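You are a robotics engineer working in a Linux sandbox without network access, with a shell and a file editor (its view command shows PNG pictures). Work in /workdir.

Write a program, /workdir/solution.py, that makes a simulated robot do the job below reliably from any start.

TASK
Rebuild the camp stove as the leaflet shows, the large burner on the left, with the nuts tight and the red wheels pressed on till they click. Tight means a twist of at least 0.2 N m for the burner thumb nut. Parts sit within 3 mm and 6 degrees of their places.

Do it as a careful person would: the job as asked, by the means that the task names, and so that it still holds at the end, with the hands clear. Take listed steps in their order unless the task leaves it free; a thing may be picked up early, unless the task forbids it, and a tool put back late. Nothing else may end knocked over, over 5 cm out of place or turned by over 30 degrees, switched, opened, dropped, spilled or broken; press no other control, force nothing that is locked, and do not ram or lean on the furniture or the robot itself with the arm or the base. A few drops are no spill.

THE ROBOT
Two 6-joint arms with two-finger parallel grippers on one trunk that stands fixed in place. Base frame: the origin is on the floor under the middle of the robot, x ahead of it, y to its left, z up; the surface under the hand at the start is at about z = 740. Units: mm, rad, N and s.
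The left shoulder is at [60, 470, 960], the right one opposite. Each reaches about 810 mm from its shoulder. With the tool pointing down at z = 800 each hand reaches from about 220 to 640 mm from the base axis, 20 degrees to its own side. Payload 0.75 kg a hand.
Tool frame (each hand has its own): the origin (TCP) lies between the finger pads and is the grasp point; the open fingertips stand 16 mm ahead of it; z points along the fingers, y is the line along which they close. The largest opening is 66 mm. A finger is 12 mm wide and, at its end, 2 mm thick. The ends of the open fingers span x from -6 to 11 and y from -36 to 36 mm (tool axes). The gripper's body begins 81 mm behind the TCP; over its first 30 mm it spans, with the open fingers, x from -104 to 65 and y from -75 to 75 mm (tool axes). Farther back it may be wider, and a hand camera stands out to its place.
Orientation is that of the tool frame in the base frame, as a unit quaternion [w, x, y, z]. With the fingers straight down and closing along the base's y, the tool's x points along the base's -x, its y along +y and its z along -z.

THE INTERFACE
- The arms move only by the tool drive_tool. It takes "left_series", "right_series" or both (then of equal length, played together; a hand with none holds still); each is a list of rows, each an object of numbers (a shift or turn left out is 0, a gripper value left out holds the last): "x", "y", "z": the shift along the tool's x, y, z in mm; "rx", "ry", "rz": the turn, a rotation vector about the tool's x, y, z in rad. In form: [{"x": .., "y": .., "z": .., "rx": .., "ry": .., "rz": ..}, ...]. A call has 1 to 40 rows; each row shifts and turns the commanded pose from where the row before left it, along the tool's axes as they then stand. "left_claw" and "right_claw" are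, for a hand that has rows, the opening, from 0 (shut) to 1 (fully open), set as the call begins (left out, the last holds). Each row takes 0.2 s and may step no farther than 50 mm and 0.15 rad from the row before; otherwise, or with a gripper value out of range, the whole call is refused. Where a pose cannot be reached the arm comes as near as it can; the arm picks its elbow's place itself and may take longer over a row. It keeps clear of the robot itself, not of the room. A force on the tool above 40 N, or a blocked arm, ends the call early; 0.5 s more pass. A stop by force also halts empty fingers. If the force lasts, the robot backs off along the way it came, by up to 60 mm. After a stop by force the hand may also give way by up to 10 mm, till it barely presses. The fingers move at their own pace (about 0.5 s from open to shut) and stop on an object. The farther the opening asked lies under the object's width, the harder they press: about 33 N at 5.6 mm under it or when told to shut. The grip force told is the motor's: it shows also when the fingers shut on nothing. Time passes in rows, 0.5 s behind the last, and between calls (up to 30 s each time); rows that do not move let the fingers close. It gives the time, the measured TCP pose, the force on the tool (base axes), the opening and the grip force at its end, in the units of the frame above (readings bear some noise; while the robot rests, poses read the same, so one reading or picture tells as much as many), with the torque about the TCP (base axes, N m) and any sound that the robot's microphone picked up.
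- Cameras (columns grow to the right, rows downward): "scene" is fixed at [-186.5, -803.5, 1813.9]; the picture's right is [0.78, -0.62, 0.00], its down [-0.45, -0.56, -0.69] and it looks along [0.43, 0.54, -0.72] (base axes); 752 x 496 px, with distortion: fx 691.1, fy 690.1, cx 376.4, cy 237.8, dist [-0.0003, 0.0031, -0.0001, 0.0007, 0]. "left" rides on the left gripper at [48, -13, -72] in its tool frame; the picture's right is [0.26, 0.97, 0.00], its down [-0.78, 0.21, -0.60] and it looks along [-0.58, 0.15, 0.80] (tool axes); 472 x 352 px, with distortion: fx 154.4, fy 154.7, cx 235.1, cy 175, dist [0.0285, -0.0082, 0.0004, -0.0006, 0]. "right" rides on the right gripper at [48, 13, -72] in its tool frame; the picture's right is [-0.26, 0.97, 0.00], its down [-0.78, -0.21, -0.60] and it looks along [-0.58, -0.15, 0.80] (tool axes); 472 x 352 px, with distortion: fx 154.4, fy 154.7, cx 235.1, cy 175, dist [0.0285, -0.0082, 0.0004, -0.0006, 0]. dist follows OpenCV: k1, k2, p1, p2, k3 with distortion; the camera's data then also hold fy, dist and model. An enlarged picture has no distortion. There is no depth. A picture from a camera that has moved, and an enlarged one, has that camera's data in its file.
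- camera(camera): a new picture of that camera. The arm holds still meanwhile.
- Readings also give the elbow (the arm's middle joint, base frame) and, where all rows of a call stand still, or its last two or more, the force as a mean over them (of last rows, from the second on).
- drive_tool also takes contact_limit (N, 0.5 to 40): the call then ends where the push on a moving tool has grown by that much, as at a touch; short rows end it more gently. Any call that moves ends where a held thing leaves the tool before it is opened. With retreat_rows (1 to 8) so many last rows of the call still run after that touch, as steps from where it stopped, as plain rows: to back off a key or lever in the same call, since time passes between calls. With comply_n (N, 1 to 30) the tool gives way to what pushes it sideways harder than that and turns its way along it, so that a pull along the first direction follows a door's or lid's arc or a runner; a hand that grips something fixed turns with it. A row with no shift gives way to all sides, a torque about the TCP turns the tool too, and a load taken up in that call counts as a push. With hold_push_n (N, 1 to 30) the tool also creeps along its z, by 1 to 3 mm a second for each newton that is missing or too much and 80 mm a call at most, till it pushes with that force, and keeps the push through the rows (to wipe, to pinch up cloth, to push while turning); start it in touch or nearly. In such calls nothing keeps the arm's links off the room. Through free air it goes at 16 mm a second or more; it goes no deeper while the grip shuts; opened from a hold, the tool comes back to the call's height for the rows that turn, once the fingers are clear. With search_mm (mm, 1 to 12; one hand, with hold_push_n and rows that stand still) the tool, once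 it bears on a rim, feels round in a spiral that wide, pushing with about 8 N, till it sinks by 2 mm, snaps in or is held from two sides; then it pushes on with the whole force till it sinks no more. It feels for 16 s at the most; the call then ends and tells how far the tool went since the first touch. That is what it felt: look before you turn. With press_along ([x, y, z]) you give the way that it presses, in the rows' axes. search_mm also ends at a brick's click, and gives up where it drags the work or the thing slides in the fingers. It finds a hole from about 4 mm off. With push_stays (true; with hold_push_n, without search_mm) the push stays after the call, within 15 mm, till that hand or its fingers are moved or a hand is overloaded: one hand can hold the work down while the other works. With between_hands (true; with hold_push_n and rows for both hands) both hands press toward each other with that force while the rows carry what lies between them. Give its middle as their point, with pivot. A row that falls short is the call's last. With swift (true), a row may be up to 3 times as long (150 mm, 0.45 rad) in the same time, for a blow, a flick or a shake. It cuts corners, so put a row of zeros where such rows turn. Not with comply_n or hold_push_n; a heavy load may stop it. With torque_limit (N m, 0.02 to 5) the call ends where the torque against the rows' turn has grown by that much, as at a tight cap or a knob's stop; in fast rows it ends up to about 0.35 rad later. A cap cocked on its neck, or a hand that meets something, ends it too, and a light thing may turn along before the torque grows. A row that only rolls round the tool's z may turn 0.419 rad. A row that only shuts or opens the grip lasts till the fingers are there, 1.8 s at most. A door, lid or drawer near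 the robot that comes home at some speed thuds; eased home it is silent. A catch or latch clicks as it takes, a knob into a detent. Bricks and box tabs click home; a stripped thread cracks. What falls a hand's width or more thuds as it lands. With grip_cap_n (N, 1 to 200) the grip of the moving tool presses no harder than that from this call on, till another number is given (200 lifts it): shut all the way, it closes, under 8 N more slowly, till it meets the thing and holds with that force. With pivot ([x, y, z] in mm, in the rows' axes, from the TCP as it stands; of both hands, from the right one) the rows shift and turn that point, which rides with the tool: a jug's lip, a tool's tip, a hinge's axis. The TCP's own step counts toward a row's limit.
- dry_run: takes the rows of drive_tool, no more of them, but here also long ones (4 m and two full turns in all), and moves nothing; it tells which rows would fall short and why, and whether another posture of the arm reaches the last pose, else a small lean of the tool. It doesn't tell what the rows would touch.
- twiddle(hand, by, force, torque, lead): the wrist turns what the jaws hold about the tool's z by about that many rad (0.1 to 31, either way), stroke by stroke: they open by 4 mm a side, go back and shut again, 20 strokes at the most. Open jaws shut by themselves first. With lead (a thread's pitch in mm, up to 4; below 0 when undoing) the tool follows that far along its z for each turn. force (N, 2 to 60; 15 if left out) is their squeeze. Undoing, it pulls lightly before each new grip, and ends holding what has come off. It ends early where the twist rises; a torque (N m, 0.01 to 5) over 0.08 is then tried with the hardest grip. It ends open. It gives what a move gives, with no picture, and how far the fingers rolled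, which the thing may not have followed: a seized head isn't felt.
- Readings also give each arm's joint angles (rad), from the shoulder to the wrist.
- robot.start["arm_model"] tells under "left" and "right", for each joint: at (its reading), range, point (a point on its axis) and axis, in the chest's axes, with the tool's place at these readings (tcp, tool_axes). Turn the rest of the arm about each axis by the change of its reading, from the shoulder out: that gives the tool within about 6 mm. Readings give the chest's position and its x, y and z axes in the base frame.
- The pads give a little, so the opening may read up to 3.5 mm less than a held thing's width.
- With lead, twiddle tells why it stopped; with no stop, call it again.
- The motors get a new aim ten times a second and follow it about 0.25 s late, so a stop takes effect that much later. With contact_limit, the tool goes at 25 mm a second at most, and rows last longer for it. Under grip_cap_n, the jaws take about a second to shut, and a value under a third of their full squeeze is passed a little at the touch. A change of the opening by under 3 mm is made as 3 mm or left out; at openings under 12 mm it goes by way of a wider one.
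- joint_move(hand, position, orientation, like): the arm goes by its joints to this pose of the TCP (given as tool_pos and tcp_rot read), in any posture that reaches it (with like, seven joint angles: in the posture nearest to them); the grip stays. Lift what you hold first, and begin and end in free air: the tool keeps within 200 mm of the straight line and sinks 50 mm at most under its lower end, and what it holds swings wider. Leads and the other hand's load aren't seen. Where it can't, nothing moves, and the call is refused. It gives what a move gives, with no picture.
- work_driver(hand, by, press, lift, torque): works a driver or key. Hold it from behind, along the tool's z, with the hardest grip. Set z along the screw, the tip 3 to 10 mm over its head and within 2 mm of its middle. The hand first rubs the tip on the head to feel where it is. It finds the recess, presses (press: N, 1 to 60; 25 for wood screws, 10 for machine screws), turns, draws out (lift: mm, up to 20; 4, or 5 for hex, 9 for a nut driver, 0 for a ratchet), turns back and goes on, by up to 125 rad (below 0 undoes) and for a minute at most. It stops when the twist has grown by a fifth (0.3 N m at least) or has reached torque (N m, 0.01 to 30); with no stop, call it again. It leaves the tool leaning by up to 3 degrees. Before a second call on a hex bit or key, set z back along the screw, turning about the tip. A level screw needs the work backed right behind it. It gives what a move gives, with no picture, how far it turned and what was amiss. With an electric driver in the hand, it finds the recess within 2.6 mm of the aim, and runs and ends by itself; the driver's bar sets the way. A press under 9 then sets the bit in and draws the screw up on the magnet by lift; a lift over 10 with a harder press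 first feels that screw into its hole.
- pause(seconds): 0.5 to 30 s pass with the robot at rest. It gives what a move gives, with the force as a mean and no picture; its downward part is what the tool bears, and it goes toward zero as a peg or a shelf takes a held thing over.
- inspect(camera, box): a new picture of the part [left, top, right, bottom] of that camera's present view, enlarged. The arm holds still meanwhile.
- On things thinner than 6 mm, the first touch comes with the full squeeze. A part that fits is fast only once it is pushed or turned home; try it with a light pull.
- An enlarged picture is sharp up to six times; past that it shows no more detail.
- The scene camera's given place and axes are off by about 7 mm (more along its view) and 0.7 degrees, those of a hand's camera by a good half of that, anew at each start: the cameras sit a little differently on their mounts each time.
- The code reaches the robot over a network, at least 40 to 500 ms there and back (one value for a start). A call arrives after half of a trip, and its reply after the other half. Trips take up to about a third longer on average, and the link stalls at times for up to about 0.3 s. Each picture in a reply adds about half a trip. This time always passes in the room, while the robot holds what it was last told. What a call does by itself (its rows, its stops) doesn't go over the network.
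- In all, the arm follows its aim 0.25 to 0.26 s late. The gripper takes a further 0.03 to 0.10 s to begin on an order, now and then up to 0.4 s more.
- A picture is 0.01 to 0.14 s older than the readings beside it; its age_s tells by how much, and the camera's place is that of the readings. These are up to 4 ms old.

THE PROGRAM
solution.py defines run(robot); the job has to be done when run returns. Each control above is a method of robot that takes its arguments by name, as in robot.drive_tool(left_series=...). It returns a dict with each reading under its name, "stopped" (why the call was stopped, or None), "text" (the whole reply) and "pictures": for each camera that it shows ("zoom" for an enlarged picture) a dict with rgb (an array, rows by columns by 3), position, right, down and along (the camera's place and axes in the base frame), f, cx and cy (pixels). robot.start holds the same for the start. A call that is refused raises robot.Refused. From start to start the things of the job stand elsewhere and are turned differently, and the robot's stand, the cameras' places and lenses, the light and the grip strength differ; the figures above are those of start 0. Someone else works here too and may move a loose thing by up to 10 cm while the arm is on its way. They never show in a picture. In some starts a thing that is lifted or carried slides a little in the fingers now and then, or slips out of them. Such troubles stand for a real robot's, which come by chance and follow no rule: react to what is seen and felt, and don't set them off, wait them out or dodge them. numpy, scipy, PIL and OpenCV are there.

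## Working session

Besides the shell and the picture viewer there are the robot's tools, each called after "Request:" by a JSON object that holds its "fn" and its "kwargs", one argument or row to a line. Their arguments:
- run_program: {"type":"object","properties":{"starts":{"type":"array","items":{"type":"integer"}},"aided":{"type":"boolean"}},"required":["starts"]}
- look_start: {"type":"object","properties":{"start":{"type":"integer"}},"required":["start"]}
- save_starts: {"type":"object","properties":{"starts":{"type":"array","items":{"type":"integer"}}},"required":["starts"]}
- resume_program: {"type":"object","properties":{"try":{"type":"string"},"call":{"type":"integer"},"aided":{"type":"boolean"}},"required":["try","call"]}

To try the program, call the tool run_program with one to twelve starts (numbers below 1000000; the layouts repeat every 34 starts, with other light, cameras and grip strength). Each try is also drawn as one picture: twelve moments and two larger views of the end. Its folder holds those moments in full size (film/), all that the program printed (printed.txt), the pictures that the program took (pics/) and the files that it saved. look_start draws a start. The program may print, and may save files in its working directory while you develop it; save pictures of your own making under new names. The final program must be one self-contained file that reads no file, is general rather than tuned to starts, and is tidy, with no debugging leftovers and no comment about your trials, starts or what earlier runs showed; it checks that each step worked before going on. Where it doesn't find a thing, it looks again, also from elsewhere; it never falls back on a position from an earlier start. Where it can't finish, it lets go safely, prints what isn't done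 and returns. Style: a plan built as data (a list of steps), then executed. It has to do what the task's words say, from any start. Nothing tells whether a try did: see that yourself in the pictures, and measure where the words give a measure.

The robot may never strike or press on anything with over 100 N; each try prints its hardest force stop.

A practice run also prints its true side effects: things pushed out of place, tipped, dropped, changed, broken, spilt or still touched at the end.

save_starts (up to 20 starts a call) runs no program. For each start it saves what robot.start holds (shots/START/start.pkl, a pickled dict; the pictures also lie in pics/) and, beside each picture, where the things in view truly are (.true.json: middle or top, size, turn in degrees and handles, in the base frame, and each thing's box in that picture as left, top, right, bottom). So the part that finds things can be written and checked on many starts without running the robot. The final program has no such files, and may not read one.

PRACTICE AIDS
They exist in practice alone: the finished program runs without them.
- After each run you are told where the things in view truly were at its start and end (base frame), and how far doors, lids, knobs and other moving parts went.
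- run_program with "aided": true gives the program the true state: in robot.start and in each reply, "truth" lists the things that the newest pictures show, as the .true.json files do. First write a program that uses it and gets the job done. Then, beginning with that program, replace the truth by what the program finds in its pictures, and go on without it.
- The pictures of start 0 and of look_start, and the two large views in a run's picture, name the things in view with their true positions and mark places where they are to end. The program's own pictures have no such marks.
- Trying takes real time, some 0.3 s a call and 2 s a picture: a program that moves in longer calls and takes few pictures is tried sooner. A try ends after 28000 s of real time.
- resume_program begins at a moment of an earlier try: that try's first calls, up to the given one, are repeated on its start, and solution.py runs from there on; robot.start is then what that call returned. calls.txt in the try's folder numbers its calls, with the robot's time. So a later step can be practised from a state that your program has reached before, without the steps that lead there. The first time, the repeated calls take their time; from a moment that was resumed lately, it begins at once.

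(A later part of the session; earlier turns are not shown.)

```bash
cd /workdir && tail -5 src/i_job.py; cat src/z_run.py src/h_scout.py src/c_things.py src/d_chain.py
```

```text
                    self.park(arm)
                    arm.grip(Arm.FULL_OPENING)
                return
            except Trouble as trouble:
                print(f"withdrawing: {trouble}")


# ---------------------------------------------------------------- the plan

Step = collections.namedtuple("Step", "text action arguments")

# The layers of a burner as the leaflet orders them, with the height of each one's seat.
LAYERS = [("dish", 5.4), ("ribbed ring", 17.4), ("plain ring", 25.4), ("ribbed ring", 33.4), ("plate", 41.4)]
NUT_SEAT, WHEEL_SEAT, SUPPORT_ENTRY = 49.4, 4.0, 62.0


def make_plan():
    burners = BURNER_X.items()
    plan = [Step("find the stove and its parts", "prepare", ())]
    plan += [Step(f"fit the {size} {layer} as layer {number}", "stack",
                  (KINDS[f"{size} {layer}"], upright([x, 0, height]), STUD_TOP - height))
             for number, (layer, height) in enumerate(LAYERS, 1) for size, x in burners]
    plan += [Step(f"screw the thumb nut tight on the {size} burner", "tighten",
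                  (KINDS["thumb nut"], upright([x, 0, NUT_SEAT]), STUD_TOP - NUT_SEAT)) for size, x in burners]
    supports = {size: (KINDS["pan support"], upright([x, 0, 0], np.pi / 4), SUPPORT_ENTRY) for size, x in burners}
    plan += [Step(f"set a pan support round the {size} burner", "stack", supports[size]) for size in supports]
    plan += [Step(f"press a red wheel on for the {size} burner", "press_on",
                  (KINDS["red wheel"], upright([x, SPINDLE_Y, WHEEL_SEAT]), SPINDLE_TOP - WHEEL_SEAT))
             for size, x in burners]
    plan += [Step(f"check the pan support of the {size} burner", "check", supports[size]) for size in supports]
    return plan


def run(robot):
    job, plan = Job(robot), make_plan()
    plan = plan[resumed(job):]  #dev
    while plan and job.attempt(plan[0]):
        plan.pop(0)
        checkpoint(job, len(make_plan()) - len(plan))  #dev
    job.withdraw()
    for step in plan:
        print("not done:", step.text)
    if not plan:
        print("The stove is rebuilt.")


# ---------------------------------------------------------------- getting to know the table

class Scout:
    """Moves the arms through free air, and finds the stove, the leaflet and the parts."""

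    # Looks at the stove: aim along the stove, distance, turn of the hand, lean of the hand, opening.
    STOVE_LOOKS = [(0, 300, 0, .2, 66), (0, 270, .9, .1, 46), (0, 270, -.9, .1, 23), (-80, 230, 0, .6, 35),
                   (80, 230, .5, .55, 56), (0, 380, -.5, .5, 0), (0, 220, 0, 0, 0)]
    # Looks at the table: the left camera's place and the hand's lean; the right arm mirrors them.
    SURVEYS = [[(330, 140, 1160, 0), (430, 140, 1120, .32), (430, 440, 1130, .32), (330, 440, 1160, 0)],
               [(250, 250, 1080, -.1), (400, 30, 1040, .1), (520, 150, 1060, .35), (560, 440, 1060, .35),
                (400, 580, 1060, .1), (250, 520, 1080, -.1)]]
    SURVEY_BOXES = [[45, 2, 245, 151], [227, 2, 427, 151]]
    FINGER_BOX = [140, 100, 330, 242]

    def __init__(self, robot):
        self.robot, self.bench = robot, Bench()
        self.arms = [Arm(robot, side, robot.start) for side in ("left", "right")]

    @staticmethod
    def home(arm):
        return frame(aim(0, 0), [300, np.sign(arm.shoulder[1]) * 480, 1020])

    def park(self, arm):
        if length(step_between(arm.pose, self.home(arm))[:3]) > 40:
            arm.follow(self.bench.route(arm, self.home(arm)), rest=0)

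    def travel(self, arm, goal, **options):
        """Take one hand to the goal, with the other out of the way."""
        for other in self.arms:
            if other is not arm:
                self.park(other)
        arm.follow(self.bench.route(arm, goal), **options)

    def vantage(self, arm, point, distance, turned=0.0, lean=0.1):
        """A pose from which the hand's camera sees a point, clear of the fingers."""
        poses = []
        for more in np.arange(0, 0.91 - lean, 0.1):
            rotation = aim(arm.heading_to(point) + turned, lean + more)
            pose = frame(rotation, point - rotation @ (arm.mount[:3, 3] + distance * unit([-0.25, 0, 0.97])))
            poses.append(shifted(pose, max(900 - pose[2, 3], 0) * UP))
        return next((pose for pose in poses if arm.chain.room(pose) > 0.08), arm.drawn_in(poses[0], 0.08))

    def survey_pose(self, arm, x, y, z, lean):
        side = np.sign(arm.shoulder[1])
        rotation = aim(-0.26 * side, lean)
        return arm.drawn_in(frame(rotation, [x, side * y, z] - rotation @ [48, 0, -72]), 0.03)

    def overviews(self):
        """Views of the whole table: from the fixed camera first, then from the hands."""
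        yield View(self.robot.camera(camera="scene")["pictures"]["scene"]), 0.015
        for arm in self.arms:
            for look in self.SURVEYS[0][:2]:
                self.travel(arm, self.survey_pose(arm, *look), opening=0)
                yield arm.look(), 0.06

    def prepare(self):
        """Find the stove, calibrate both arms by it and find the parts."""
        self.bench = Bench()
        self.arms = [Arm(self.robot, arm.side, self.robot.pause(seconds=0.5)) for arm in self.arms]
        for arm in self.arms:
            arm.jump(self.home(arm))
        self.find_stove()
        for arm in self.arms:
            self.calibrate(arm)
        self.survey(calibrating=True)

    def find_stove(self):
        """Find the stove and the leaflet. The stove, set level at its known height, anchors all that follows."""
        shape, best = Shape(STOVE_BODIES), Fit(None)
        places = np.mgrid[330:700:12, -290:291:12].reshape(2, -1).T
        groups = [[upright([x, y, STOVE_TOP], yaw) for x, y in places] for yaw in np.arange(48) * np.pi / 24]
        for view, sway in self.overviews():
            found = best_fit([fit([(view, shape)], guess, [10, 10, 10, sway, sway, .1], 7)
                              for guess in likeliest(view, shape, groups, 8, 8)])
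            say('stove', found.score, found.count, found.pose[:3, 3], yaw_of(found.pose))  #dev
            if found.score > best.score:
                best, best_view = found, view
            if best.score > 0.45:
                break
        if best.score < 0.34:
            raise Trouble("the stove is not to be seen")
        eye, middle = best_view.pose[:3, 3], best.pose[:3, 3]
        self.bench.stove = upright(eye + (middle - eye) * (STOVE_TOP - eye[2]) / (middle[2] - eye[2]), yaw_of(best.pose))
        best_view.pose = self.bench.stove @ inverse(best.pose) @ best_view.pose
        self.find_leaflet(best_view)

    def find_leaflet(self, view):
        places = np.mgrid[550:900:12, -350:351:12].reshape(2, -1).T
        groups = [[upright([x, y, TABLE], yaw) for x, y in places] for yaw in np.arange(-8, 9) * 0.05]
        found = best_fit([fit([(view, LEAFLET_SHAPE)], guess, [15, 15, 5, .02, .02, .1], 8)
                          for guess in likeliest(view, LEAFLET_SHAPE, groups, 8, 4)])
        say('leaflet', found.score, found.count, found.pose[:3, 3], yaw_of(found.pose))  #dev
        if found.score > 0.6 and found.count > 50:
            self.bench.leaflet = upright([*found.pose[:2, 3], TABLE], yaw_of(found.pose))

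    def sight_stove(self, arm, view, sway):
        """Improve an arm's calibration by a view of the stove, which may be off by sway (rad)."""
        stove, shape = self.bench.stove, self.bench.stove_shape()
        if len(trace(view, outline_in(view, shape, stove), stove)[0]) < 250:
            return
        steps = np.arange(-sway, sway + 0.01, 0.025)
        guesses = [view.pose @ frame(turn([a, b, c])) @ inverse(view.pose) @ stove
                   for a in steps for b in steps for c in steps[::2]]
        found = best_fit([fit([(view, shape)], guess, [15, 15, 15, .08, .08, .08], 7)
                          for guess in likeliest(view, shape, [guesses], 7, 5 if sway > 0.05 else 2)])
        if found.score > 0.45:
            arm.add_sighting(view, found, stove)
            misfits = arm.calibrate()
            say('  sighting', arm.side, found.score, found.count, step_between(stove, found.pose)[:3], misfits)  #dev
            arm.paints += list(view.colours(place(found.pose, STOVE_PAINT)))
        else: say('  no sighting', found.score, found.count)  #dev

    def calibrate(self, arm):
        """Learn where the fingers and the camera truly are from views of the fingers and of the stove."""
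        for attempt in range(3):
            stove_views, finger_views = [], []
            for along, distance, turned, lean, opening in self.STOVE_LOOKS:
                pose = self.vantage(arm, place(self.bench.stove, [along, 0, 0]), distance, turned + 0.2 * attempt, lean)
                if pose is None:
                    continue
                self.travel(arm, pose, opening=opening)
                stove_views.append(arm.look(place(self.bench.stove, 1.15 * STOVE_RIM)))
                if opening:
                    finger_views.append(arm.look(box=self.FINGER_BOX))
            fingers_found = arm.find_fingers(finger_views)
            for view in stove_views:
                self.sight_stove(arm, arm.mask(view), [0.15, 0.1, 0.1, 0.05][min(len(arm.sightings), 3)])
            if fingers_found and len(arm.sightings) >= 4:
                return
        raise Trouble(f"the {arm.side} camera could not be calibrated")

    def nearest_arm(self, point):
        return min(self.arms, key=lambda arm: length(point - arm.shoulder))

    def views_of(self, point, radius):
        """Views of the surroundings of a point, each from another side."""
        arm = self.nearest_arm(point)
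        for distance, turned, lean in ((1.8, 0, 0.15), (2.0, 0.8, 0.35), (2.0, -0.8, 0.35)):
            pose = self.vantage(arm, point, max(distance * radius, 190), turned, lean)
            if pose is not None:
                self.travel(arm, pose, opening=0)
                yield arm.look(point + circle(radius, 0))

    def local_stove(self, view, *placed):
        """Where the stove lies as seen from close by, with further parts placed on it."""
        bench = self.bench
        sight = [(view, bench.stove_shape(placed))]
        near, wide = (fit(sight, bench.stove, [2.5, 2.5, 1.5, .006, .006, .008], blur) for blur in (1.2, 3))
        found = wide if wide.score > 1.05 * near.score else near
        say('  local stove', found.score, found.count, step_between(bench.stove, found.pose) * [1, 1, 1, 57, 57, 57])  #dev
        if found.score < 0.45:
            raise Trouble("the stove is not where it was")
        if length(step_between(bench.stove, found.pose)[:2]) > 2:
            bench.stove = upright([*found.pose[:2, 3], STOVE_TOP], yaw_of(found.pose))
        return found.pose

    def refind_stove(self):
        """Make sure of the stove's place, in case it has been pushed."""
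        stove, shape = self.bench.stove, self.bench.stove_shape()
        shifts = np.mgrid[-120:121:10, -120:121:10].reshape(2, -1).T
        groups = [[stove @ upright([x, y, 0], yaw) for x, y in shifts] for yaw in np.arange(-8, 9) * 0.08]
        for view in self.views_of(stove[:3, 3], 210):
            found = best_fit([fit([(view, shape)], guess, [10, 10, 2, .006, .006, .1], 7)
                              for guess in [stove, *likeliest(view, shape, groups, 7, 4)]])
            say('  refound stove', found.score, found.count, step_between(stove, found.pose) * [1, 1, 1, 57, 57, 57])  #dev
            if found.score > 0.5:
                self.bench.stove = upright([*found.pose[:2, 3], STOVE_TOP], yaw_of(found.pose))
                return
        raise Trouble("the stove is not to be seen")

    def spot_parts(self, views, low, high):
        """Add the missing parts that the views show on the table between two corners, or on the stove."""
        bench, known = self.bench, len(self.bench.loose)
        bench.loose += find_parts([bench.screen(view) for view in views], bench.missing(),
                                  Grid(low, high, TABLE + 12, 1.5), bench.loose)
        if bench.missing():
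            rim = place(bench.stove, STOVE_RIM)
            burners = [Part(KINDS["thumb nut"], bench.stove @ upright([x, 0, 0])) for x in BURNER_X.values()]
            found = find_parts([view.without(bench.mounted()) for view in views], bench.missing(),
                               Grid(rim.min(0), rim.max(0), STOVE_TOP + 10, 1.5), bench.loose + burners)
            bench.loose += [part for part in found if part.score > 0.45]
        for part in bench.loose[known:]: say('  part', part.kind.name, part.middle, np.degrees(angle_between(UP, part.pose[:3, 2])), part.score)  #dev

    def survey(self, calibrating=False):
        """Look the whole table over for the loose parts; look again from elsewhere if some are missing."""
        bench, views = self.bench, []
        for looks in self.SURVEYS:
            for arm in sorted(self.arms, key=lambda arm: abs(arm.pose[1, 3])):
                taken = []
                for look in looks:
                    self.travel(arm, self.survey_pose(arm, *look), opening=0)
                    taken += [arm.look(box=box) for box in self.SURVEY_BOXES]
                for view in taken if calibrating else ():
                    self.sight_stove(arm, arm.mask(view), 0.025)
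                    if bench.leaflet is None:
                        self.find_leaflet(view)
                views += [arm.mask(view) for view in taken]
            bench.loose = []
            self.spot_parts(views, (180, -700), (860, 700))
            if not bench.missing() and all(part.score > 0.33 for part in bench.loose):
                break
        if calibrating:
            bench.table_points = [part.middle for part in bench.loose] + list(place(bench.stove, STOVE_RIM))
            if bench.leaflet is not None:
                bench.table_points += list(place(bench.leaflet, LEAFLET_CORNERS[:2]))
            for view in views:
                bench.note_ground(view)

    def search(self, point):
        """Look for the missing parts: round a point first, then everywhere."""
        bench, views, known = self.bench, [], list(self.bench.loose)
        for view in self.views_of(point, 150):
            views.append(view)
            bench.loose = list(known)
            self.spot_parts(views, point - 200, point + 200)
            if not bench.missing() and all(part.score > 0.45 for part in bench.loose[len(known):]):
                return
        self.survey()


# ---------------------------------------------------------------- the things of the job
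# The stove's frame lies on top of its body, midway between the posts; x leads to the small burner, y to the back.

TABLE, BOARD, STOVE_TOP = 740.0, 748.0, 787.5
BURNER_X = {"large": -80.0, "small": 80.0}
SPINDLE_Y = -90.0
POST_TOP, STUD_TOP, SPINDLE_TOP = 41.0, 57.5, 15.0

POST = [(0, 0, 0), (48.9, 0, .7), (48.9, 2.5, .5), (45.9, 5.4, 1), (8.8, 5.4, 1), (8.8, 37.4, .5), (6.5, 40.8, .3),
        (2.9, 40.8, .5), (2.9, 55.4, .5), (1.4, 57.4, .3), (0, 57.4, 0)]
SPINDLE = [(0, 0, 0), (8.9, 0, .5), (8.9, 3.8, 1), (2.85, 3.8, 1), (2.85, 12.4, .5), (1.35, 14.8, .5), (0, 14.8, 0)]
STOVE_BODIES = [Lines(rounded_box(-150.2, 150.2, -60.1, 68.2, 8, 0)),
                Lines(rounded_box(-27.8, 27.8, -101.35, -78.7, 0, 0), pitch=3),
                Lines(rounded_box(-160, 160, -118, 77.8, 13.7, -3.2), 0.5),
                *(Lathe(POST, (x, 0, 0)) for x in BURNER_X.values()),
                *(Lathe(SPINDLE, (x, SPINDLE_Y, 0)) for x in BURNER_X.values())]


class Kind:
    """A kind of part. Its frame lies in the middle of its underside."""

    def __init__(self, name, colour, profile, face, circles, grip=None, grip_height=1.0, extras=()):
        self.name, self.colour, self.profile, self.extras = name, colour, profile, extras
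        self.radius = max(corner[0] for corner in profile)
        self.height = max([corner[1] for corner in profile] + [high[2] for _, _, high in extras])
        self.face = face
        self.rides_post = 8 < profile[0][0] < 15
        self.fits_both = not name.startswith(tuple(BURNER_X))
        self.count = 2 if self.fits_both or "ribbed" in name else 1
        self.circles = [(radius, 1 / len(circles)) for radius in circles]
        self.grip, self.grip_height = grip or 2 * self.radius, grip_height
        self.shape = Shape(self.bodies(np.eye(4)))
        self.solids = [circle(radius, height) for radius, height, _ in profile if height > 0]
        self.solids += [place(upright((0, 0, 0), yaw), [(x, y, high[2]) for x in (low[0], high[0]) for y in (low[1], high[1])])
                        for yaw, low, high in extras]

    def bodies(self, pose):
        return [Lathe(self.profile, pose[:3, 3], min(2.5, self.radius / 10)),
                *(Block(pose @ upright((0, 0, 0), yaw), low, high, 0.6) for yaw, low, high in self.extras)]

    def hull(self, margin=0.0):
        return np.vstack([circle(self.radius + margin, z) for z in (-margin, self.height + margin)])


def bored(radius, rim, bore, chamfer, height=8.0):
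    """Profile of a disc with a chamfered bore, from the corners of its rim."""
    return [(bore + chamfer, 0, 0), *rim, (bore + chamfer, height, 1), (bore, height - chamfer, 1),
            (bore, chamfer, 1 if radius > 15 else 0), (bore + chamfer, 0, 0)]


def burner_kinds(size, dish, ring, plate):
    """The parts of one burner; face is a (radius, height) on which the part's colour shows."""
    dish_rim = [(dish - 14, 0, 0), (dish, 5.8, .5), (dish, 7, 1), (dish - 1, 7, 0), (dish - 14, 2.3, 0),
                (16.6, 2.3, .5), (16.6, 11.4, .5), (16.1, 12, .5)]
    ribbed_rim = [(ring - 1, 0, .2), (ring - 1, 6.5, .1), (0.9 * ring, 8, 1)]
    plain_rim = [(ring, 0, .5), (ring, 7.5, .5), (ring - 0.3, 8, 1)]
    plate_rim = [(plate, 0, 1), (plate, 7.5, 1), (plate - 0.5, 8, .3)]
    return [Kind(f"{size} dish", "steel", bored(dish, dish_rim, 9.75, 1.2, 12), (dish - 12, 6), (dish, dish, 10), 33.2, 3.5),
            Kind(f"{size} ribbed ring", "brass", bored(ring, ribbed_rim, 9.75, 1.2), (ring / 2 + 4, 8), (ring - 1.5, 10)),
            Kind(f"{size} plain ring", "steel", bored(ring, plain_rim, 9.75, 1.2), (ring / 2 + 5, 8), (ring, ring, 10)),
            Kind(f"{size} plate", "black", bored(plate, plate_rim, 3.8, 1.4), (plate / 2 + 3, 8), (plate,))]


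KINDS = {kind.name: kind for kind in [
    *burner_kinds("large", 46, 28, 29), *burner_kinds("small", 38, 21, 22),
    Kind("thumb nut", "steel", bored(12, [(12.4, 0.5, .3), (12.4, 11, .2), (11.8, 12, 1)], 3.25, 1.0, 12),
         (7.5, 12), (11.8, 11.8, 3.8), 25, 3.0),
    Kind("red wheel", "red", [(0, 0, 0), (15.8, 0, .6), (15.8, 15.5, 1), (8, 17, 0), (0, 17, 0)], (8, 16), (15.8,), 32, 5.0),
    Kind("pan support", "black", [(50, 0, 1), (56, 0, 1), (56, 6.5, 1), (50, 6.5, 1), (50, 0, 0)], (53, 6.5), (50, 56), 7.3, 54.0,
         [(k * np.pi / 2, low, high) for k in range(4)
          for low, high in (((50.9, -3.7, 0), (55.7, 3.7, 66)), ((22.3, -3.7, 55.3), (55.7, 3.7, 66)))])]}


def finger_shape(opening):
    """The outer edges of both fingers, in the tool's frame."""
    edges = np.array([[(9.24, 0, 15.37), (-0.43, -0.12, 15.03)], [(-0.43, -0.12, 15.03), (-14.96, 3.9, -25)],
                      [(9.24, 1.82, 15.37), (16.3, 17.4, -20)]])
    return Shape([Lines((edges + [0, opening / 2, 0]) * [1, side, 1], pitch=2) for side in (-1, 1)])


def finger_hulls(opening):
    """Corners of a convex body round each finger, in the tool's frame."""
    corners = np.array([(-0.5, 0, 15.3), (9.3, 0, 15.5), (-0.5, 2, 15.3), (9.3, 2, 15.5), (21, 3, -22), (17, 18, -20),
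                        (-13, 18, -20), (28, 5, -42), (26, 32, -42), (-24, 32, -45), (-27, 7, -60), (-27, 42, -78),
                        (26, 42, -78), (26, 7, -78)])
    return [(corners + [0, opening / 2, 0]) * [1, side, 1] for side in (-1, 1)]


STOVE_RIM = np.array(rounded_box(-160, 160, -118, 77.8, 13.7, 0))[:, 0]
STOVE_HULL = np.vstack([STOVE_RIM, STOVE_RIM + (TABLE - STOVE_TOP) * UP])
GAS_INLET = np.array([(x, y, -12) for x in (100, 135) for y in (70, 88)], float)
STOVE_PAINT = np.array([(x, y, 0) for x in (-60, -50, -40, 40, 50, 60) for y in (-105, -90, -75)], float)

# The leaflet's frame lies in the middle of its lower edge; it leans back along x.
LEAFLET_CORNERS = np.array([(0, 212, 0), (0, -212, 0), (151, -212, 261.5), (151, 212, 261.5)], float)
LEAFLET_SHAPE = Shape([Lines(list(zip(LEAFLET_CORNERS, np.roll(LEAFLET_CORNERS, 1, 0))), pitch=8)])


def tint(colours, paint):
    """Redness, blueness and brightness of colours, measured against the stove's paint."""
    red, green, blue = np.moveaxis(np.log(colours / paint + 0.01), -1, 0)
    return red - green, blue - green, green


def looks(name, colours, paint):
    """How well (0 to 1) colours agree with a material."""
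    red, blue, bright = tint(colours, paint)
    above = lambda value, limit, soft=0.04: np.clip(0.5 + (value - limit) / (2 * soft), 0, 1)
    grey = above(-red, -0.09) * above(blue, -0.05)
    return {"red": above(red, 0.30) * above(blue, -0.3), "brass": above(-blue, 0.28, 0.08) * above(-red, -0.4),
            "steel": grey * above(bright, -1.1, 0.15), "black": grey * above(-bright, 0.72, 0.15),
            "mirror": above(-red, -0.15) * above(blue, -0.22),
            "wood": above(red, 0.04, 0.02) * above(-blue, -0.02, 0.02) * above(blue, -0.4)}[name]


# ---------------------------------------------------------------- the arm's links

def about_y(a):
    c, s = np.cos(a), np.sin(a)
    return np.array([[c, 0, s], [0, 1, 0], [-s, 0, c]])


def about_z(a):
    c, s = np.cos(a), np.sin(a)
    return np.array([[c, -s, 0], [s, c, 0], [0, 0, 1]])


def aim(heading, lean):
    """Tool orientation: closing axis level, fingers leaning from straight down toward the heading."""
    return about_z(heading) @ about_y(np.pi - lean)


class Chain:
    """Waist, shoulder, elbow, forearm roll, wrist pitch and wrist roll, with the errors of their readings."""

    UPPER, FORE, HAND, BEND = 305.94, 300.0, 200.0, 0.1974
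    LOW = np.array([-2.2, -1.2, 0.40, -1.6, 0.30, -2.9])
    HIGH = np.array([2.2, 1.21, 2.85, 1.6, 2.12, 2.9])

    def __init__(self, shoulder, errors=np.zeros(18)):
        self.shoulder, self.errors = np.array(shoulder, float), errors
        self.base = nudged(frame(None, shoulder), errors[6:12])
        self.tip = nudged(np.eye(4), errors[12:])

    def tool(self, joints):
        q = joints + self.errors[:6]
        upper, fore = q[1] + self.BEND, q[1] + q[2]
        wrist = self.UPPER * about_y(upper)[:, 2] + self.FORE * about_y(fore)[:, 2]
        rotation = about_z(q[0]) @ about_y(fore) @ about_z(q[3]) @ about_y(q[4]) @ about_z(q[5])
        return self.base @ frame(rotation, about_z(q[0]) @ wrist + self.HAND * rotation[:, 2]) @ self.tip

    def joints(self, pose):
        """Readings at which the tool has this pose; out of reach, the elbow comes out straighter than it can be."""
        pose = inverse(self.base) @ pose @ inverse(self.tip)
        x, y, z = pose[:3, 3] - self.HAND * pose[:3, 2]
        span = max(np.sqrt(x * x + y * y + z * z), 10.0)
        cosine = (span ** 2 - self.UPPER ** 2 - self.FORE ** 2) / (2 * self.UPPER * self.FORE)
        elbow = np.arccos(min(cosine, 1.0)) - max(cosine - 1, 0)
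        upper = np.arctan2(np.hypot(x, y), z) - np.arctan2(self.FORE * np.sin(elbow),
                                                           self.UPPER + self.FORE * np.cos(elbow))
        waist = np.arctan2(y, x)
        rest = (about_z(waist) @ about_y(upper + elbow)).T @ pose[:3, :3]
        return np.array([waist, upper - self.BEND, elbow + self.BEND, np.arctan2(rest[1, 2], rest[0, 2]),
                         np.arccos(np.clip(rest[2, 2], -1, 1)), np.arctan2(rest[2, 1], -rest[2, 0])]) - self.errors[:6]

    def room(self, pose):
        """How far (rad) the nearest joint is from the end of its working range; below zero, out of reach."""
        q = self.joints(pose)
        return min((q - self.LOW).min(), (self.HIGH - q).min())

    def jacobian(self, joints):
        """Shift (mm) and turn of the tool, in base axes, for each joint."""
        here = self.tool(joints)
        moved = [self.tool(joints + step) for step in 1e-5 * np.eye(6)]
        return np.array([np.r_[m[:3, 3] - here[:3, 3], turn_vector(m[:3, :3] @ here[:3, :3].T)] for m in moved]).T / 1e-5
```

```bash
cd /workdir && cat src/a_geo.py src/b_view.py src/f_find.py; cat ed.py build.py
```

```text
import collections
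import copy
import functools

import cv2
import numpy as np
from scipy.optimize import least_squares
from scipy.spatial.transform import Rotation

UP = np.array([0.0, 0.0, 1.0])


# ---------------------------------------------------------------- geometry

def turn(vector):
    """Rotation matrix of a rotation vector."""
    return cv2.Rodrigues(np.asarray(vector, float))[0]


def turn_vector(matrix):
    return Rotation.from_matrix(matrix).as_rotvec()


def unit(v):
    v = np.asarray(v, float)
    return v / (np.linalg.norm(v, axis=-1, keepdims=True) + 1e-12)


def length(v):
    return float(np.linalg.norm(v))


def wrap(angle, period=2 * np.pi):
    return (angle + period / 2) % period - period / 2


def frame(rotation=None, origin=(0, 0, 0)):
    """A 4 x 4 pose."""
    pose = np.eye(4)
    if rotation is not None:
        pose[:3, :3] = rotation
    pose[:3, 3] = origin
    return pose


def inverse(pose):
    return frame(pose[:3, :3].T, -pose[:3, :3].T @ pose[:3, 3])


def place(pose, points):
    return np.asarray(points, float) @ pose[:3, :3].T + pose[:3, 3]


def shifted(pose, shift):
    return frame(pose[:3, :3], pose[:3, 3] + shift)


def nudged(pose, step):
    """The pose after a shift and a turn along its own axes."""
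    return pose @ frame(turn(step[3:]), step[:3])


def step_between(a, b):
    """Shift and turn, along the axes of a, that lead from pose a to pose b."""
    d = inverse(a) @ b
    return np.r_[d[:3, 3], turn_vector(d[:3, :3])]


def shortest_turn(a, b):
    """The smallest rotation that takes direction a to direction b."""
    axis = np.cross(a, b)
    return turn(unit(axis) * np.arctan2(length(axis), a @ b))


def angle_between(a, b):
    return float(np.arctan2(length(np.cross(a, b)), a @ b))


def yaw_of(pose):
    return float(np.arctan2(pose[1, 0], pose[0, 0]))


def upright(origin, yaw=0.0):
    return frame(turn([0, 0, yaw]), origin)


# ---------------------------------------------------------------- pictures and outline fitting

class View:
    """A picture with its lens and the pose of its camera."""

    def __init__(self, picture):
        self.rgb = picture["rgb"]
        self.height, self.width = self.rgb.shape[:2]
        self.f = np.array([picture["f"], picture.get("fy", picture["f"])])
        self.middle = np.array([picture["cx"], picture["cy"]])
        self.dist = np.asarray(picture.get("dist", np.zeros(5)), float)
        axes = np.array([picture["right"], picture["down"], picture["along"]]).T
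        self.pose = frame(Rotation.from_matrix(axes).as_matrix(), picture["position"])
        self.told = self.pose
        self.free = np.ones((self.height, self.width), np.uint8)
        self.tones = cv2.GaussianBlur(np.sqrt(self.rgb.astype(np.float32) + 4), (0, 0), 0.7)
        grain = cv2.Sobel(self.tones, cv2.CV_32F, 1, 0, scale=0.125)
        self.grain = max(float(np.percentile(np.linalg.norm(grain, axis=2), 30)), 0.01)

    def pixels(self, points):
        """Pixels of points given in the camera's frame."""
        depth = np.maximum(points[..., 2], 1e-3)
        x, y = np.clip(points[..., 0] / depth, -2.2, 2.2), np.clip(points[..., 1] / depth, -2.2, 2.2)
        k1, k2, p1, p2, _ = self.dist
        r2 = np.minimum(x * x + y * y, 4.5)
        gain = 1 + k1 * r2 + k2 * r2 * r2
        u = x * gain + 2 * p1 * x * y + p2 * (r2 + 2 * x * x)
        v = y * gain + p1 * (r2 + 2 * y * y) + 2 * p2 * x * y
        return np.stack([u, v], -1) * self.f + self.middle

    def project(self, points):
        return self.pixels(place(inverse(self.pose), points))

    def scale(self, point):
        """Pixels per millimetre at a point."""
        return self.f[0] / max(place(inverse(self.pose), point)[2], 30.0)

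    def shows(self, uv, border=3):
        """Which pixels lie in the picture and are not covered."""
        u, v = np.rint(uv[..., 0]).astype(int), np.rint(uv[..., 1]).astype(int)
        inside = (u >= border) & (v >= border) & (u < self.width - border) & (v < self.height - border)
        return inside & (self.free[np.clip(v, 0, self.height - 1), np.clip(u, 0, self.width - 1)] > 0)

    def colours(self, points):
        """Colours of those points that the picture shows."""
        uv = self.project(points)
        u, v = np.rint(uv[self.shows(uv)]).astype(int).T
        return self.rgb[v, u].astype(float)

    def cover(self, points, margin=2):
        """Blank out what lies behind the convex body that these points span."""
        points = place(inverse(self.pose), points)
        points = points[points[:, 2] > 3]
        if len(points) > 2:
            hull = cv2.convexHull(np.rint(self.pixels(points)).astype(np.int32))
            cv2.fillConvexPoly(self.free, hull, 0)
            cv2.polylines(self.free, [hull], True, 0, max(1, int(2 * margin)))

    def without(self, parts):
        """A copy of the view in which these parts are blanked out."""
        view = copy.copy(self)
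        view.free = self.free.copy()
        for part in parts:
            view.cover(place(part.pose, part.kind.hull(1)))
        return view

    def edges(self, uv, normal, reach, keep=4):
        """Offsets and weights of the clearest edges along each normal."""
        steps = np.arange(-np.ceil(reach) - 1, np.ceil(reach) + 1.01, 0.5)
        along = normal[:, ::-1] * [-1, 1]
        lines = []
        for side in (-1.5, 0.0, 1.5):
            at = ((uv + side * along)[:, None] + steps[None, :, None] * normal[:, None]).astype(np.float32)
            lines.append(cv2.remap(self.tones, at[..., 0], at[..., 1], cv2.INTER_CUBIC,
                                   borderMode=cv2.BORDER_REPLICATE))
        mean = sum(lines) / 3
        slope = np.linalg.norm(mean[:, 2:] - mean[:, :-2], axis=2)
        sideways = np.linalg.norm(lines[2] - lines[0], axis=2)[:, 2:-2] / 3
        before, peak, after = slope[:, :-2], slope[:, 1:-1], slope[:, 2:]
        offset = steps[2:-2] + 0.25 * (before - after) / np.minimum(before - 2 * peak + after, -1e-6)
        clear = np.maximum(peak - 1.5 * sideways - 1.5 * self.grain, 0) * (peak > before) * (peak >= after)
        clear = clear * self.shows(at[:, 2:-2] - 1.5 * along[:, None], 1)
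        best = np.argsort(-clear, axis=1)[:, :keep]
        clear = np.take_along_axis(clear, best, 1)
        return np.take_along_axis(offset, best, 1), clear / (clear + 0.08 + 2 * self.grain)


def edge_field(tones, grain):
    """Edge strength (0 to 1) as the size of a complex number, with twice the normal's angle as its phase."""
    dx, dy = (cv2.Sobel(tones, cv2.CV_32F, *order, scale=0.125) for order in ((1, 0), (0, 1)))
    doubled = (dx * dx - dy * dy).sum(2) + 2j * (dx * dy).sum(2)
    size = np.abs(doubled) + 1e-9
    clear = np.maximum(np.sqrt(size) - 1.5 * grain, 0)
    return doubled / size * clear / (clear + 0.08 + 2 * grain)


def trace(view, outline, pose):
    """The part of an outline that a view shows: its points, pixels, normals and weights."""
    points, tangents, weights = outline
    local = inverse(view.pose) @ pose
    seen = place(local, points)
    uv = view.pixels(seen)
    along = unit(view.pixels(place(local, points + 0.05 * tangents)) - uv)
    keep = view.shows(uv) & (seen[:, 2] > 10)
    return points[keep], uv[keep], along[keep][:, ::-1] * [1, -1], weights[keep]


def outline_in(view, shape, pose):
    return shape.outline(place(inverse(pose), view.pose[:3, 3]))


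class Fit:
    """A fitted pose, the share of the outline that was found, how many points were sought, the covariance."""

    def __init__(self, pose, score=0.0, count=0, cov=None):
        self.pose, self.score, self.count, self.cov = pose, score, count, cov


def fit(sights, guess, spread, blur, anchor=None):
    """Fit one pose so that each (view, shape) pair's outline lies on the picture's edges.

    spread says how far (mm and rad, along the shape's axes) the pose may lie from the anchor;
    blur is the distance in mm over which edges attract at first.
    """
    pose, anchor = guess, guess if anchor is None else anchor
    prior = np.diag(1 / np.asarray(spread, float) ** 2)
    scales = [view.scale(guess[:3, 3]) for view, _ in sights]
    finest = max(0.7 / max(scales), 0.15)
    rounds = max(2, int(np.log(max(blur / finest, 1)) / 0.35) + 1)
    for k, reach in enumerate(np.r_[np.geomspace(max(blur, finest), finest, rounds), finest]):
        if k in (0, rounds - 1):
            outlines = [outline_in(view, shape, pose) for view, shape in sights]
        rows = []
        for (view, _), outline, scale in zip(sights, outlines, scales):
            points, uv, normal, weights = trace(view, outline, pose)
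            if len(points):
                sigma = max(0.7, reach * scale)
                offset, clear = view.edges(uv, normal, 2.5 * sigma + 1)
                moved = np.stack([view.project(place(pose @ probe, points)) for probe in PROBES], 2)
                jacobian = ((moved - uv[..., None]) * normal[..., None]).sum(1) / PROBE_SIZES
                rows.append((jacobian / sigma, offset / sigma, clear, weights))
        if sum(len(row[3]) for row in rows) < 12:
            return Fit(guess)
        jacobian, offset, clear, weights = (np.concatenate(column) for column in zip(*rows))
        astray, step = step_between(anchor, pose), np.zeros(6)
        for _ in range(4):
            miss = offset - (jacobian @ step)[:, None]
            pull = clear * np.exp(-0.5 * miss ** 2)
            share = 0.5 * weights[:, None] * pull / (pull.sum(1, keepdims=True) + 0.1)
            normal_matrix = (jacobian.T * share.sum(1)) @ jacobian + prior
            step = np.linalg.solve(normal_matrix, jacobian.T @ (share * offset).sum(1) - prior @ astray)
        pose = nudged(pose, step)
    found = (clear * np.exp(-0.25 * miss ** 2)).max(1)
    return Fit(pose, float(found @ weights / weights.sum()), len(weights), np.linalg.inv(normal_matrix))


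PROBE_SIZES = np.array([0.1, 0.1, 0.1, 0.001, 0.001, 0.001])
PROBES = [nudged(np.eye(4), step) for step in np.diag(PROBE_SIZES)]


def likeliest(view, shape, groups, slack, keep):
    """The few poses whose outlines best meet the picture's edges, give or take slack (mm).

    The poses come in groups that lie close enough together to share one outline.
    """
    field = edge_field(view.tones, view.grain)
    field = cv2.GaussianBlur(field.real, (0, 0), 1.0) + 1j * cv2.GaussianBlur(field.imag, (0, 0), 1.0)
    size = max(1.0, slack * view.scale(groups[0][len(groups[0]) // 2][:3, 3]))
    disc = cv2.getStructuringElement(cv2.MORPH_ELLIPSE, (2 * int(0.7 * size) + 1,) * 2)
    maps = np.array([cv2.GaussianBlur(cv2.dilate((field * np.exp(-1j * k * np.pi / 4)).real * view.free, disc),
                                      (0, 0), 0.4 * size) for k in range(8)])
    maps = maps - 0.7 * np.roll(maps, 4, axis=0)
    ranked = []
    for poses in groups:
        points, tangents, weights = outline_in(view, shape, poses[len(poses) // 2])
        every = slice(None, None, max(1, len(points) // 130))
        local = (inverse(view.pose) @ np.array(poses)).transpose(0, 2, 1)
        uv, ahead = (view.pixels(p[every] @ local[:, :3, :3] + local[:, 3:, :3]) for p in (points, points + tangents))
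        angle = np.arctan2(*(ahead - uv).transpose(2, 0, 1))
        u, v = np.clip(np.rint(uv), 0, [view.width - 1, view.height - 1]).astype(int).transpose(2, 0, 1)
        scores = (maps[np.rint(-angle * 8 / np.pi).astype(int) % 8, v, u] * view.shows(uv)) @ weights[every]
        ranked += [(scores[k] / weights[every].sum(), poses[k]) for k in np.argsort(-scores)[:4 * keep]]
    chosen = []
    for _, pose in sorted(ranked, key=lambda entry: -entry[0]):
        apart = [np.abs(place(pose, points[::9]) - place(other, points[::9])).max() for other in chosen]
        if len(chosen) < keep and min(apart, default=np.inf) > 1.8 * slack:
            chosen.append(pose)
    return chosen


def best_fit(fits):
    return max(fits, key=lambda found: found.score * found.count ** 0.3)


# ---------------------------------------------------------------- shapes

def circle(radius, height, count=24):
    a = np.linspace(0, 2 * np.pi, count, endpoint=False)
    return np.c_[radius * np.cos(a), radius * np.sin(a), height + 0 * a]


class Lathe:
    """A turned body: its (radius, height) profile, with a weight for the edge at each corner."""

    GRID = 4

    def __init__(self, profile, at=(0, 0, 0), pitch=2.5):
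        profile = np.array(profile, float)
        self.at, self.profile, self.pitch = np.array(at, float), profile, pitch
        self.radius, self.top = profile[:, 0].max(), profile[:, 1].max()
        self.solid = np.zeros((int(self.top * self.GRID) + 3, int(self.radius * self.GRID) + 3), np.uint8)
        cv2.fillPoly(self.solid, [np.rint(profile[:, :2] * self.GRID * 16).astype(np.int32)], 1, shift=4)
        self.solid = cv2.erode(self.solid, np.ones((3, 3), np.uint8))
        rings = []
        for radius, height, weight in profile:
            if weight > 0:
                ring = circle(radius, height, max(16, int(2 * np.pi * radius / pitch)))
                rings.append(np.c_[ring, unit(np.cross(UP, ring)), np.full(len(ring), weight)])
        self.rings = np.vstack(rings)

    def curves(self, eye):
        rows = [self.rings]
        eye = eye - self.at
        for (r0, z0, _), (r1, z1, _) in zip(self.profile[:-1], self.profile[1:]):
            if abs(r0 - r1) < 0.01 and z1 - z0 > 8 and length(eye[:2]) > 1.5 * r0:
                z = np.linspace(z0 + 1, z1 - 1, int((z1 - z0) / self.pitch) + 1)
                for side in (-1, 1):
                    a = np.arctan2(eye[1], eye[0]) + side * np.arccos(r0 / length(eye[:2]))
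                    rows.append(np.c_[r0 * np.cos(a) + 0 * z, r0 * np.sin(a) + 0 * z, z,
                                      0 * z, 0 * z, 1 + 0 * z, 1 + 0 * z])
        rows = np.vstack(rows)
        return rows[:, :3] + self.at, rows[:, 3:6], rows[:, 6]

    def hides(self, points, eye):
        """Which points this body hides from the eye."""
        start, way = points - self.at, unit(eye - points)
        rise = np.where(np.abs(way[:, 2]) < 1e-3, 1e-3, way[:, 2])
        ends = np.sort(np.c_[-start[:, 2], self.top - start[:, 2]] / rise[:, None], axis=1)
        nearest = -(start[:, :2] * way[:, :2]).sum(1) / np.maximum((way[:, :2] ** 2).sum(1), 1e-6)
        chord = self.radius / np.maximum(np.linalg.norm(way[:, :2], axis=1), 1e-3)
        first = np.maximum(np.maximum(ends[:, 0], nearest - chord), 0.3)
        last = np.minimum(ends[:, 1], nearest + chord)
        near = (last > first) & (np.linalg.norm(start[:, :2] + nearest[:, None] * way[:, :2], axis=1) < self.radius)
        far = first[near, None] + (last - first)[near, None] * np.linspace(0, 1, 20) ** 1.5
        ray = start[near, None] + far[..., None] * way[near, None]
        row = np.clip(np.rint(ray[..., 2] * self.GRID), -1, self.solid.shape[0] - 1).astype(int)
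        column = np.minimum(np.rint(np.hypot(ray[..., 0], ray[..., 1]) * self.GRID), self.solid.shape[1] - 1)
        near[near] = self.solid[row, column.astype(int)].any(1)
        return near


class Lines:
    """Straight edges, given as (from, to) pairs; they hide nothing."""

    def __init__(self, segments, weight=1.0, pitch=4.0):
        rows = []
        for a, b in np.array(segments, float):
            count = max(1, int(length(b - a) / pitch))
            along = (np.arange(count)[:, None] + 0.5) / count
            rows.append(np.c_[a + along * (b - a), np.tile(unit(b - a), (count, 1))])
        self.rows, self.weight = np.vstack(rows), weight

    def curves(self, eye):
        return self.rows[:, :3], self.rows[:, 3:], np.full(len(self.rows), self.weight)

    def hides(self, points, eye):
        return np.zeros(len(points), bool)


class Block(Lines):
    """A box between two corners, in the axes of a pose."""

    def __init__(self, pose, low, high, weight=1.0):
        self.back, self.corners = inverse(pose), np.array([low, high], float)
        ends = [np.roll([[0, a, b], [1, a, b]], axis, 1) for axis in range(3) for a in (0, 1) for b in (0, 1)]
        super().__init__([place(pose, self.corners[end, range(3)]) for end in ends], weight, 3.0)

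    def hides(self, points, eye):
        start = place(self.back, points)
        way = place(self.back, eye) - start + 1e-9
        crossings = np.sort(((self.corners + [[0.2], [-0.2]])[:, None] - start) / way, axis=0)
        return np.maximum(crossings[0].max(1), 0) < crossings[1].min(1)


class Shape:
    """Bodies whose edges are sought, and further bodies that only hide them."""

    def __init__(self, bodies, screens=()):
        self.bodies, self.screens = list(bodies), list(screens)

    def outline(self, eye):
        points, tangents, weights = (np.concatenate(c) for c in zip(*(b.curves(eye) for b in self.bodies)))
        seen = np.ones(len(points), bool)
        for body in self.bodies + self.screens:
            seen[seen] = ~body.hides(points[seen], eye)
        return points[seen], tangents[seen], weights[seen]


def rounded_box(x0, x1, y0, y1, corner, z):
    """Edges of a level rectangle with rounded corners."""
    points = []
    for k, (x, y) in enumerate([(x1 - corner, y1 - corner), (x0 + corner, y1 - corner),
                                (x0 + corner, y0 + corner), (x1 - corner, y0 + corner)]):
        for a in (k + np.linspace(0, 1, 5 if corner else 1)) * np.pi / 2:
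            points.append((x + corner * np.cos(a), y + corner * np.sin(a), z))
    return list(zip(points, points[1:] + points[:1]))


# ---------------------------------------------------------------- finding parts

class Part:
    """A part that has been seen somewhere."""

    def __init__(self, kind, pose, score=1.0):
        self.kind, self.pose, self.score = kind, pose, score
        self.turn_left = np.inf

    @property
    def middle(self):
        return place(self.pose, [0, 0, self.kind.height / 2])

    def overlaps(self, other):
        return length((self.middle - other.middle)[:2]) < 0.8 * (self.kind.radius + other.kind.radius)


class Grid:
    """A grid on a level plane, onto which pictures are laid."""

    def __init__(self, low, high, height, pitch):
        self.low, self.pitch = np.array(low, float), pitch
        x, y = np.mgrid[low[0]:high[0]:pitch, low[1]:high[1]:pitch]
        self.points = np.stack([x, y, height + 0 * x], -1)

    def lay(self, view, image):
        """The picture as seen from above, and where it is valid."""
        uv = view.project(self.points).astype(np.float32)
        down = unit(view.pose[:3, 3] - self.points)[..., 2]
        soft = 0.4 * self.pitch * view.scale(self.points[view.shows(uv)].mean(0)) if view.shows(uv).any() else 1
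        flat = cv2.remap(cv2.GaussianBlur(image, (0, 0), soft), uv[..., 0], uv[..., 1], cv2.INTER_LINEAR)
        return flat, view.shows(uv) & (down > 0.45)

    def cells(self, points):
        index = np.rint((np.asarray(points)[..., :2] - self.low) / self.pitch).astype(int)
        return tuple(np.moveaxis(np.clip(index, 0, np.subtract(self.points.shape[:2], 1)), -1, 0))


def ring_kernel(radius, width):
    """Weights that answer to edges running round a circle, as in edge_field."""
    half = int(radius + 2.5 * width) + 1
    rows, columns = np.mgrid[-half:half + 1, -half:half + 1]
    ring = np.exp(-0.5 * ((np.hypot(rows, columns) - radius) / width) ** 2)
    return (ring / ring.sum() * np.exp(2j * np.arctan2(rows, columns))).astype(np.complex64)


def round_spots(view, kinds, grid, count):
    """For each kind, the places where the view shows circles of its size and a face of its colour."""
    tones, valid = grid.lay(view, view.tones)
    if valid.sum() < 300:
        return []
    rows, columns = (slice(index.min(), index.max() + 1) for index in np.nonzero(valid))
    tones, valid, points = tones[rows, columns], valid[rows, columns], grid.points[rows, columns]
    field = edge_field(tones, 0.7 * view.grain) * cv2.erode(valid.astype(np.uint8), np.ones((3, 3)))
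    spots = []
    for kind in kinds:
        answer = 0
        for radius, weight in kind.circles:
            kernel = ring_kernel(radius / grid.pitch, (0.5 + 0.03 * radius) / grid.pitch + 0.3)
            answer = answer + weight * sum(cv2.filter2D(part(field).astype(np.float32), -1, part(kernel),
                                                        borderType=cv2.BORDER_CONSTANT) for part in (np.real, np.imag))
        colour = (looks(kind.colour, np.maximum(tones ** 2 - 4, 0), view.paint) * valid).astype(np.float32)
        answer = answer * (0.15 + cv2.filter2D(colour, -1, np.abs(ring_kernel(kind.face[0] / grid.pitch, 1.0))))
        peaks = (answer == cv2.dilate(answer, np.ones((9, 9)))) & (answer > 0.04)
        order = np.argsort(-answer[peaks])[:count]
        for score, point in zip(answer[peaks][order], points[peaks][order]):
            ray = (point - view.pose[:3, 3]) / (point[2] - view.pose[2, 3])
            top = point + ray * (kind.face[1] - 8)
            spots.append(Part(kind, upright(top - kind.face[1] * UP), score))
    return spots


def share_shown(view, part):
    return view.shows(view.project(place(part.pose, part.kind.hull()))).mean()


def rated(views, kind, found):
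    """The part that a fit stands for. Its score tells how well outline and colour agree with the pictures."""
    colour = []
    for view in views:
        face = view.colours(place(found.pose, circle(*kind.face)))
        mirrors_hand = kind.colour == "steel" and length(view.pose[:3, 3] - found.pose[:3, 3]) < 200
        if len(face):
            colour.append(looks("mirror" if mirrors_hand else kind.colour, face, view.paint).mean())
    return Part(kind, found.pose, found.score * min(1.0, 0.2 + 1.2 * np.mean(colour)) if colour else 0.0)


def examine(views, guess, spread, enough=0.55):
    """Fit a part near a guess, lying flat or tipped."""
    kind = guess.kind
    merit = lambda view: (share_shown(view, guess) ** 3 * view.scale(guess.middle)
                          * unit(view.pose[:3, 3] - guess.middle)[2])
    views = [view for view in sorted(views, key=merit, reverse=True)[:3] if share_shown(view, guess) > 0.5]
    if not views:
        return Part(kind, guess.pose, 0.0)
    sights = [(view, kind.shape) for view in views]
    blur = min(1 + 0.06 * kind.radius, 3.0)
    spreads = [spread, spread, 5, .2, .2, .2]
    middle = frame(None, [0, 0, kind.height / 2])
    yaws = np.arange(8) * np.pi / 16 if kind.extras else [0.0]
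    found = best_fit([fit(sights, guess.pose @ upright((0, 0, 0), yaw), spreads, blur) for yaw in yaws])
    if found.score < enough:
        start = frame(about_z(yaw_of(found.pose)), guess.pose[:3, 3]) @ middle
        tipped = [start @ frame(turn(axis)) @ inverse(middle) for axis in circle(min(0.5, 7 / kind.radius), 0, 5)]
        found = best_fit([found] + [fit(sights, pose, spreads, blur) for pose in tipped])
    return rated(views, kind, found)


def find_parts(views, wanted, grid, others=()):
    """Find up to the wanted number of parts of each kind, away from the other parts."""
    spots = sorted((spot for view in views for spot in round_spots(view, list(wanted), grid, 4)),
                   key=lambda spot: -spot.score)
    tried, found = [], []
    for spot in spots:
        same = [other for other in tried if other.kind is spot.kind]
        sure = [part for part in found if part.score > 0.5]
        if (len(same) < wanted[spot.kind] + 4 and all(length(spot.middle - other.middle) > 9 for other in same)
                and sum(part.kind is spot.kind for part in sure) < wanted[spot.kind]
                and not any(spot.overlaps(part) for part in others)
                and not any(spot.overlaps(part) and part.kind is spot.kind for part in sure)):
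            tried.append(spot)
            found.append(examine(views, spot, 5))
    chosen = []
    for part in sorted(found, key=lambda part: -part.score * part.kind.radius ** 0.15):
        if (part.score > 0.25 and sum(other.kind is part.kind for other in chosen) < wanted[part.kind]
                and not any(part.overlaps(other) for other in [*chosen, *others])):
            chosen.append(part)
    return chosen
def sub(f,a,b):
    f='/workdir/src/'+f if not f.startswith('/') else f
    s=open(f).read();assert s.count(a)==1,(f,a,s.count(a));open(f,'w').write(s.replace(a,b))
def cut(f,a,b,new):
    f='/workdir/src/'+f if not f.startswith('/') else f
    s=open(f).read();assert s.count(a)==1,(f,a,s.count(a));i=s.index(a);j=s.index(b,i) if b else len(s);open(f,'w').write(s[:i]+new+s[j:])
import sys,glob,re,pickle
# build.py [dev|final|main.py] [RUN CALL]
mode=sys.argv[1] if len(sys.argv)>1 else 'dev'
src=''.join(open(f).read() for f in sorted(glob.glob('/workdir/src/[a-y]_*.py')))
if mode=='final':
    src+=open('/workdir/src/z_run.py').read()
    src=''.join(l for l in src.splitlines(True) if not l.rstrip().endswith('#dev'))
else:
    src+=open('/workdir/src/z_run.py').read()+('' if mode=='dev' else open(mode).read())+open('/workdir/wrap.py').read()
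    if len(sys.argv)>2:
        C,K=pickle.load(open(sorted(glob.glob(f'/workdir/runs/{sys.argv[2]}*'))[0]+'/log.pkl','rb'))
        st={k:v for k,v in C[0][2].items() if k!='truth'}
        src+=f'_RESUME = ({pickle.dumps(st)!r}, {K["states"][int(sys.argv[3])]!r})\n'
compile(src,'solution.py','exec')
import symtable,builtins
import dis
def names(c):
    yield from (i.argval for i in dis.get_instructions(c) if i.opname=='LOAD_GLOBAL')
    for k in c.co_consts:
        if hasattr(k,'co_code'): yield from names(k)
g={};exec(compile(src,'solution.py','exec'),g)
bad={n for n in names(compile(src,'s','exec')) if n not in g and not hasattr(builtins,n)};assert not bad,bad
open('/workdir/solution.py','w').write(src)
print(len(src.splitlines()),'lines')
```

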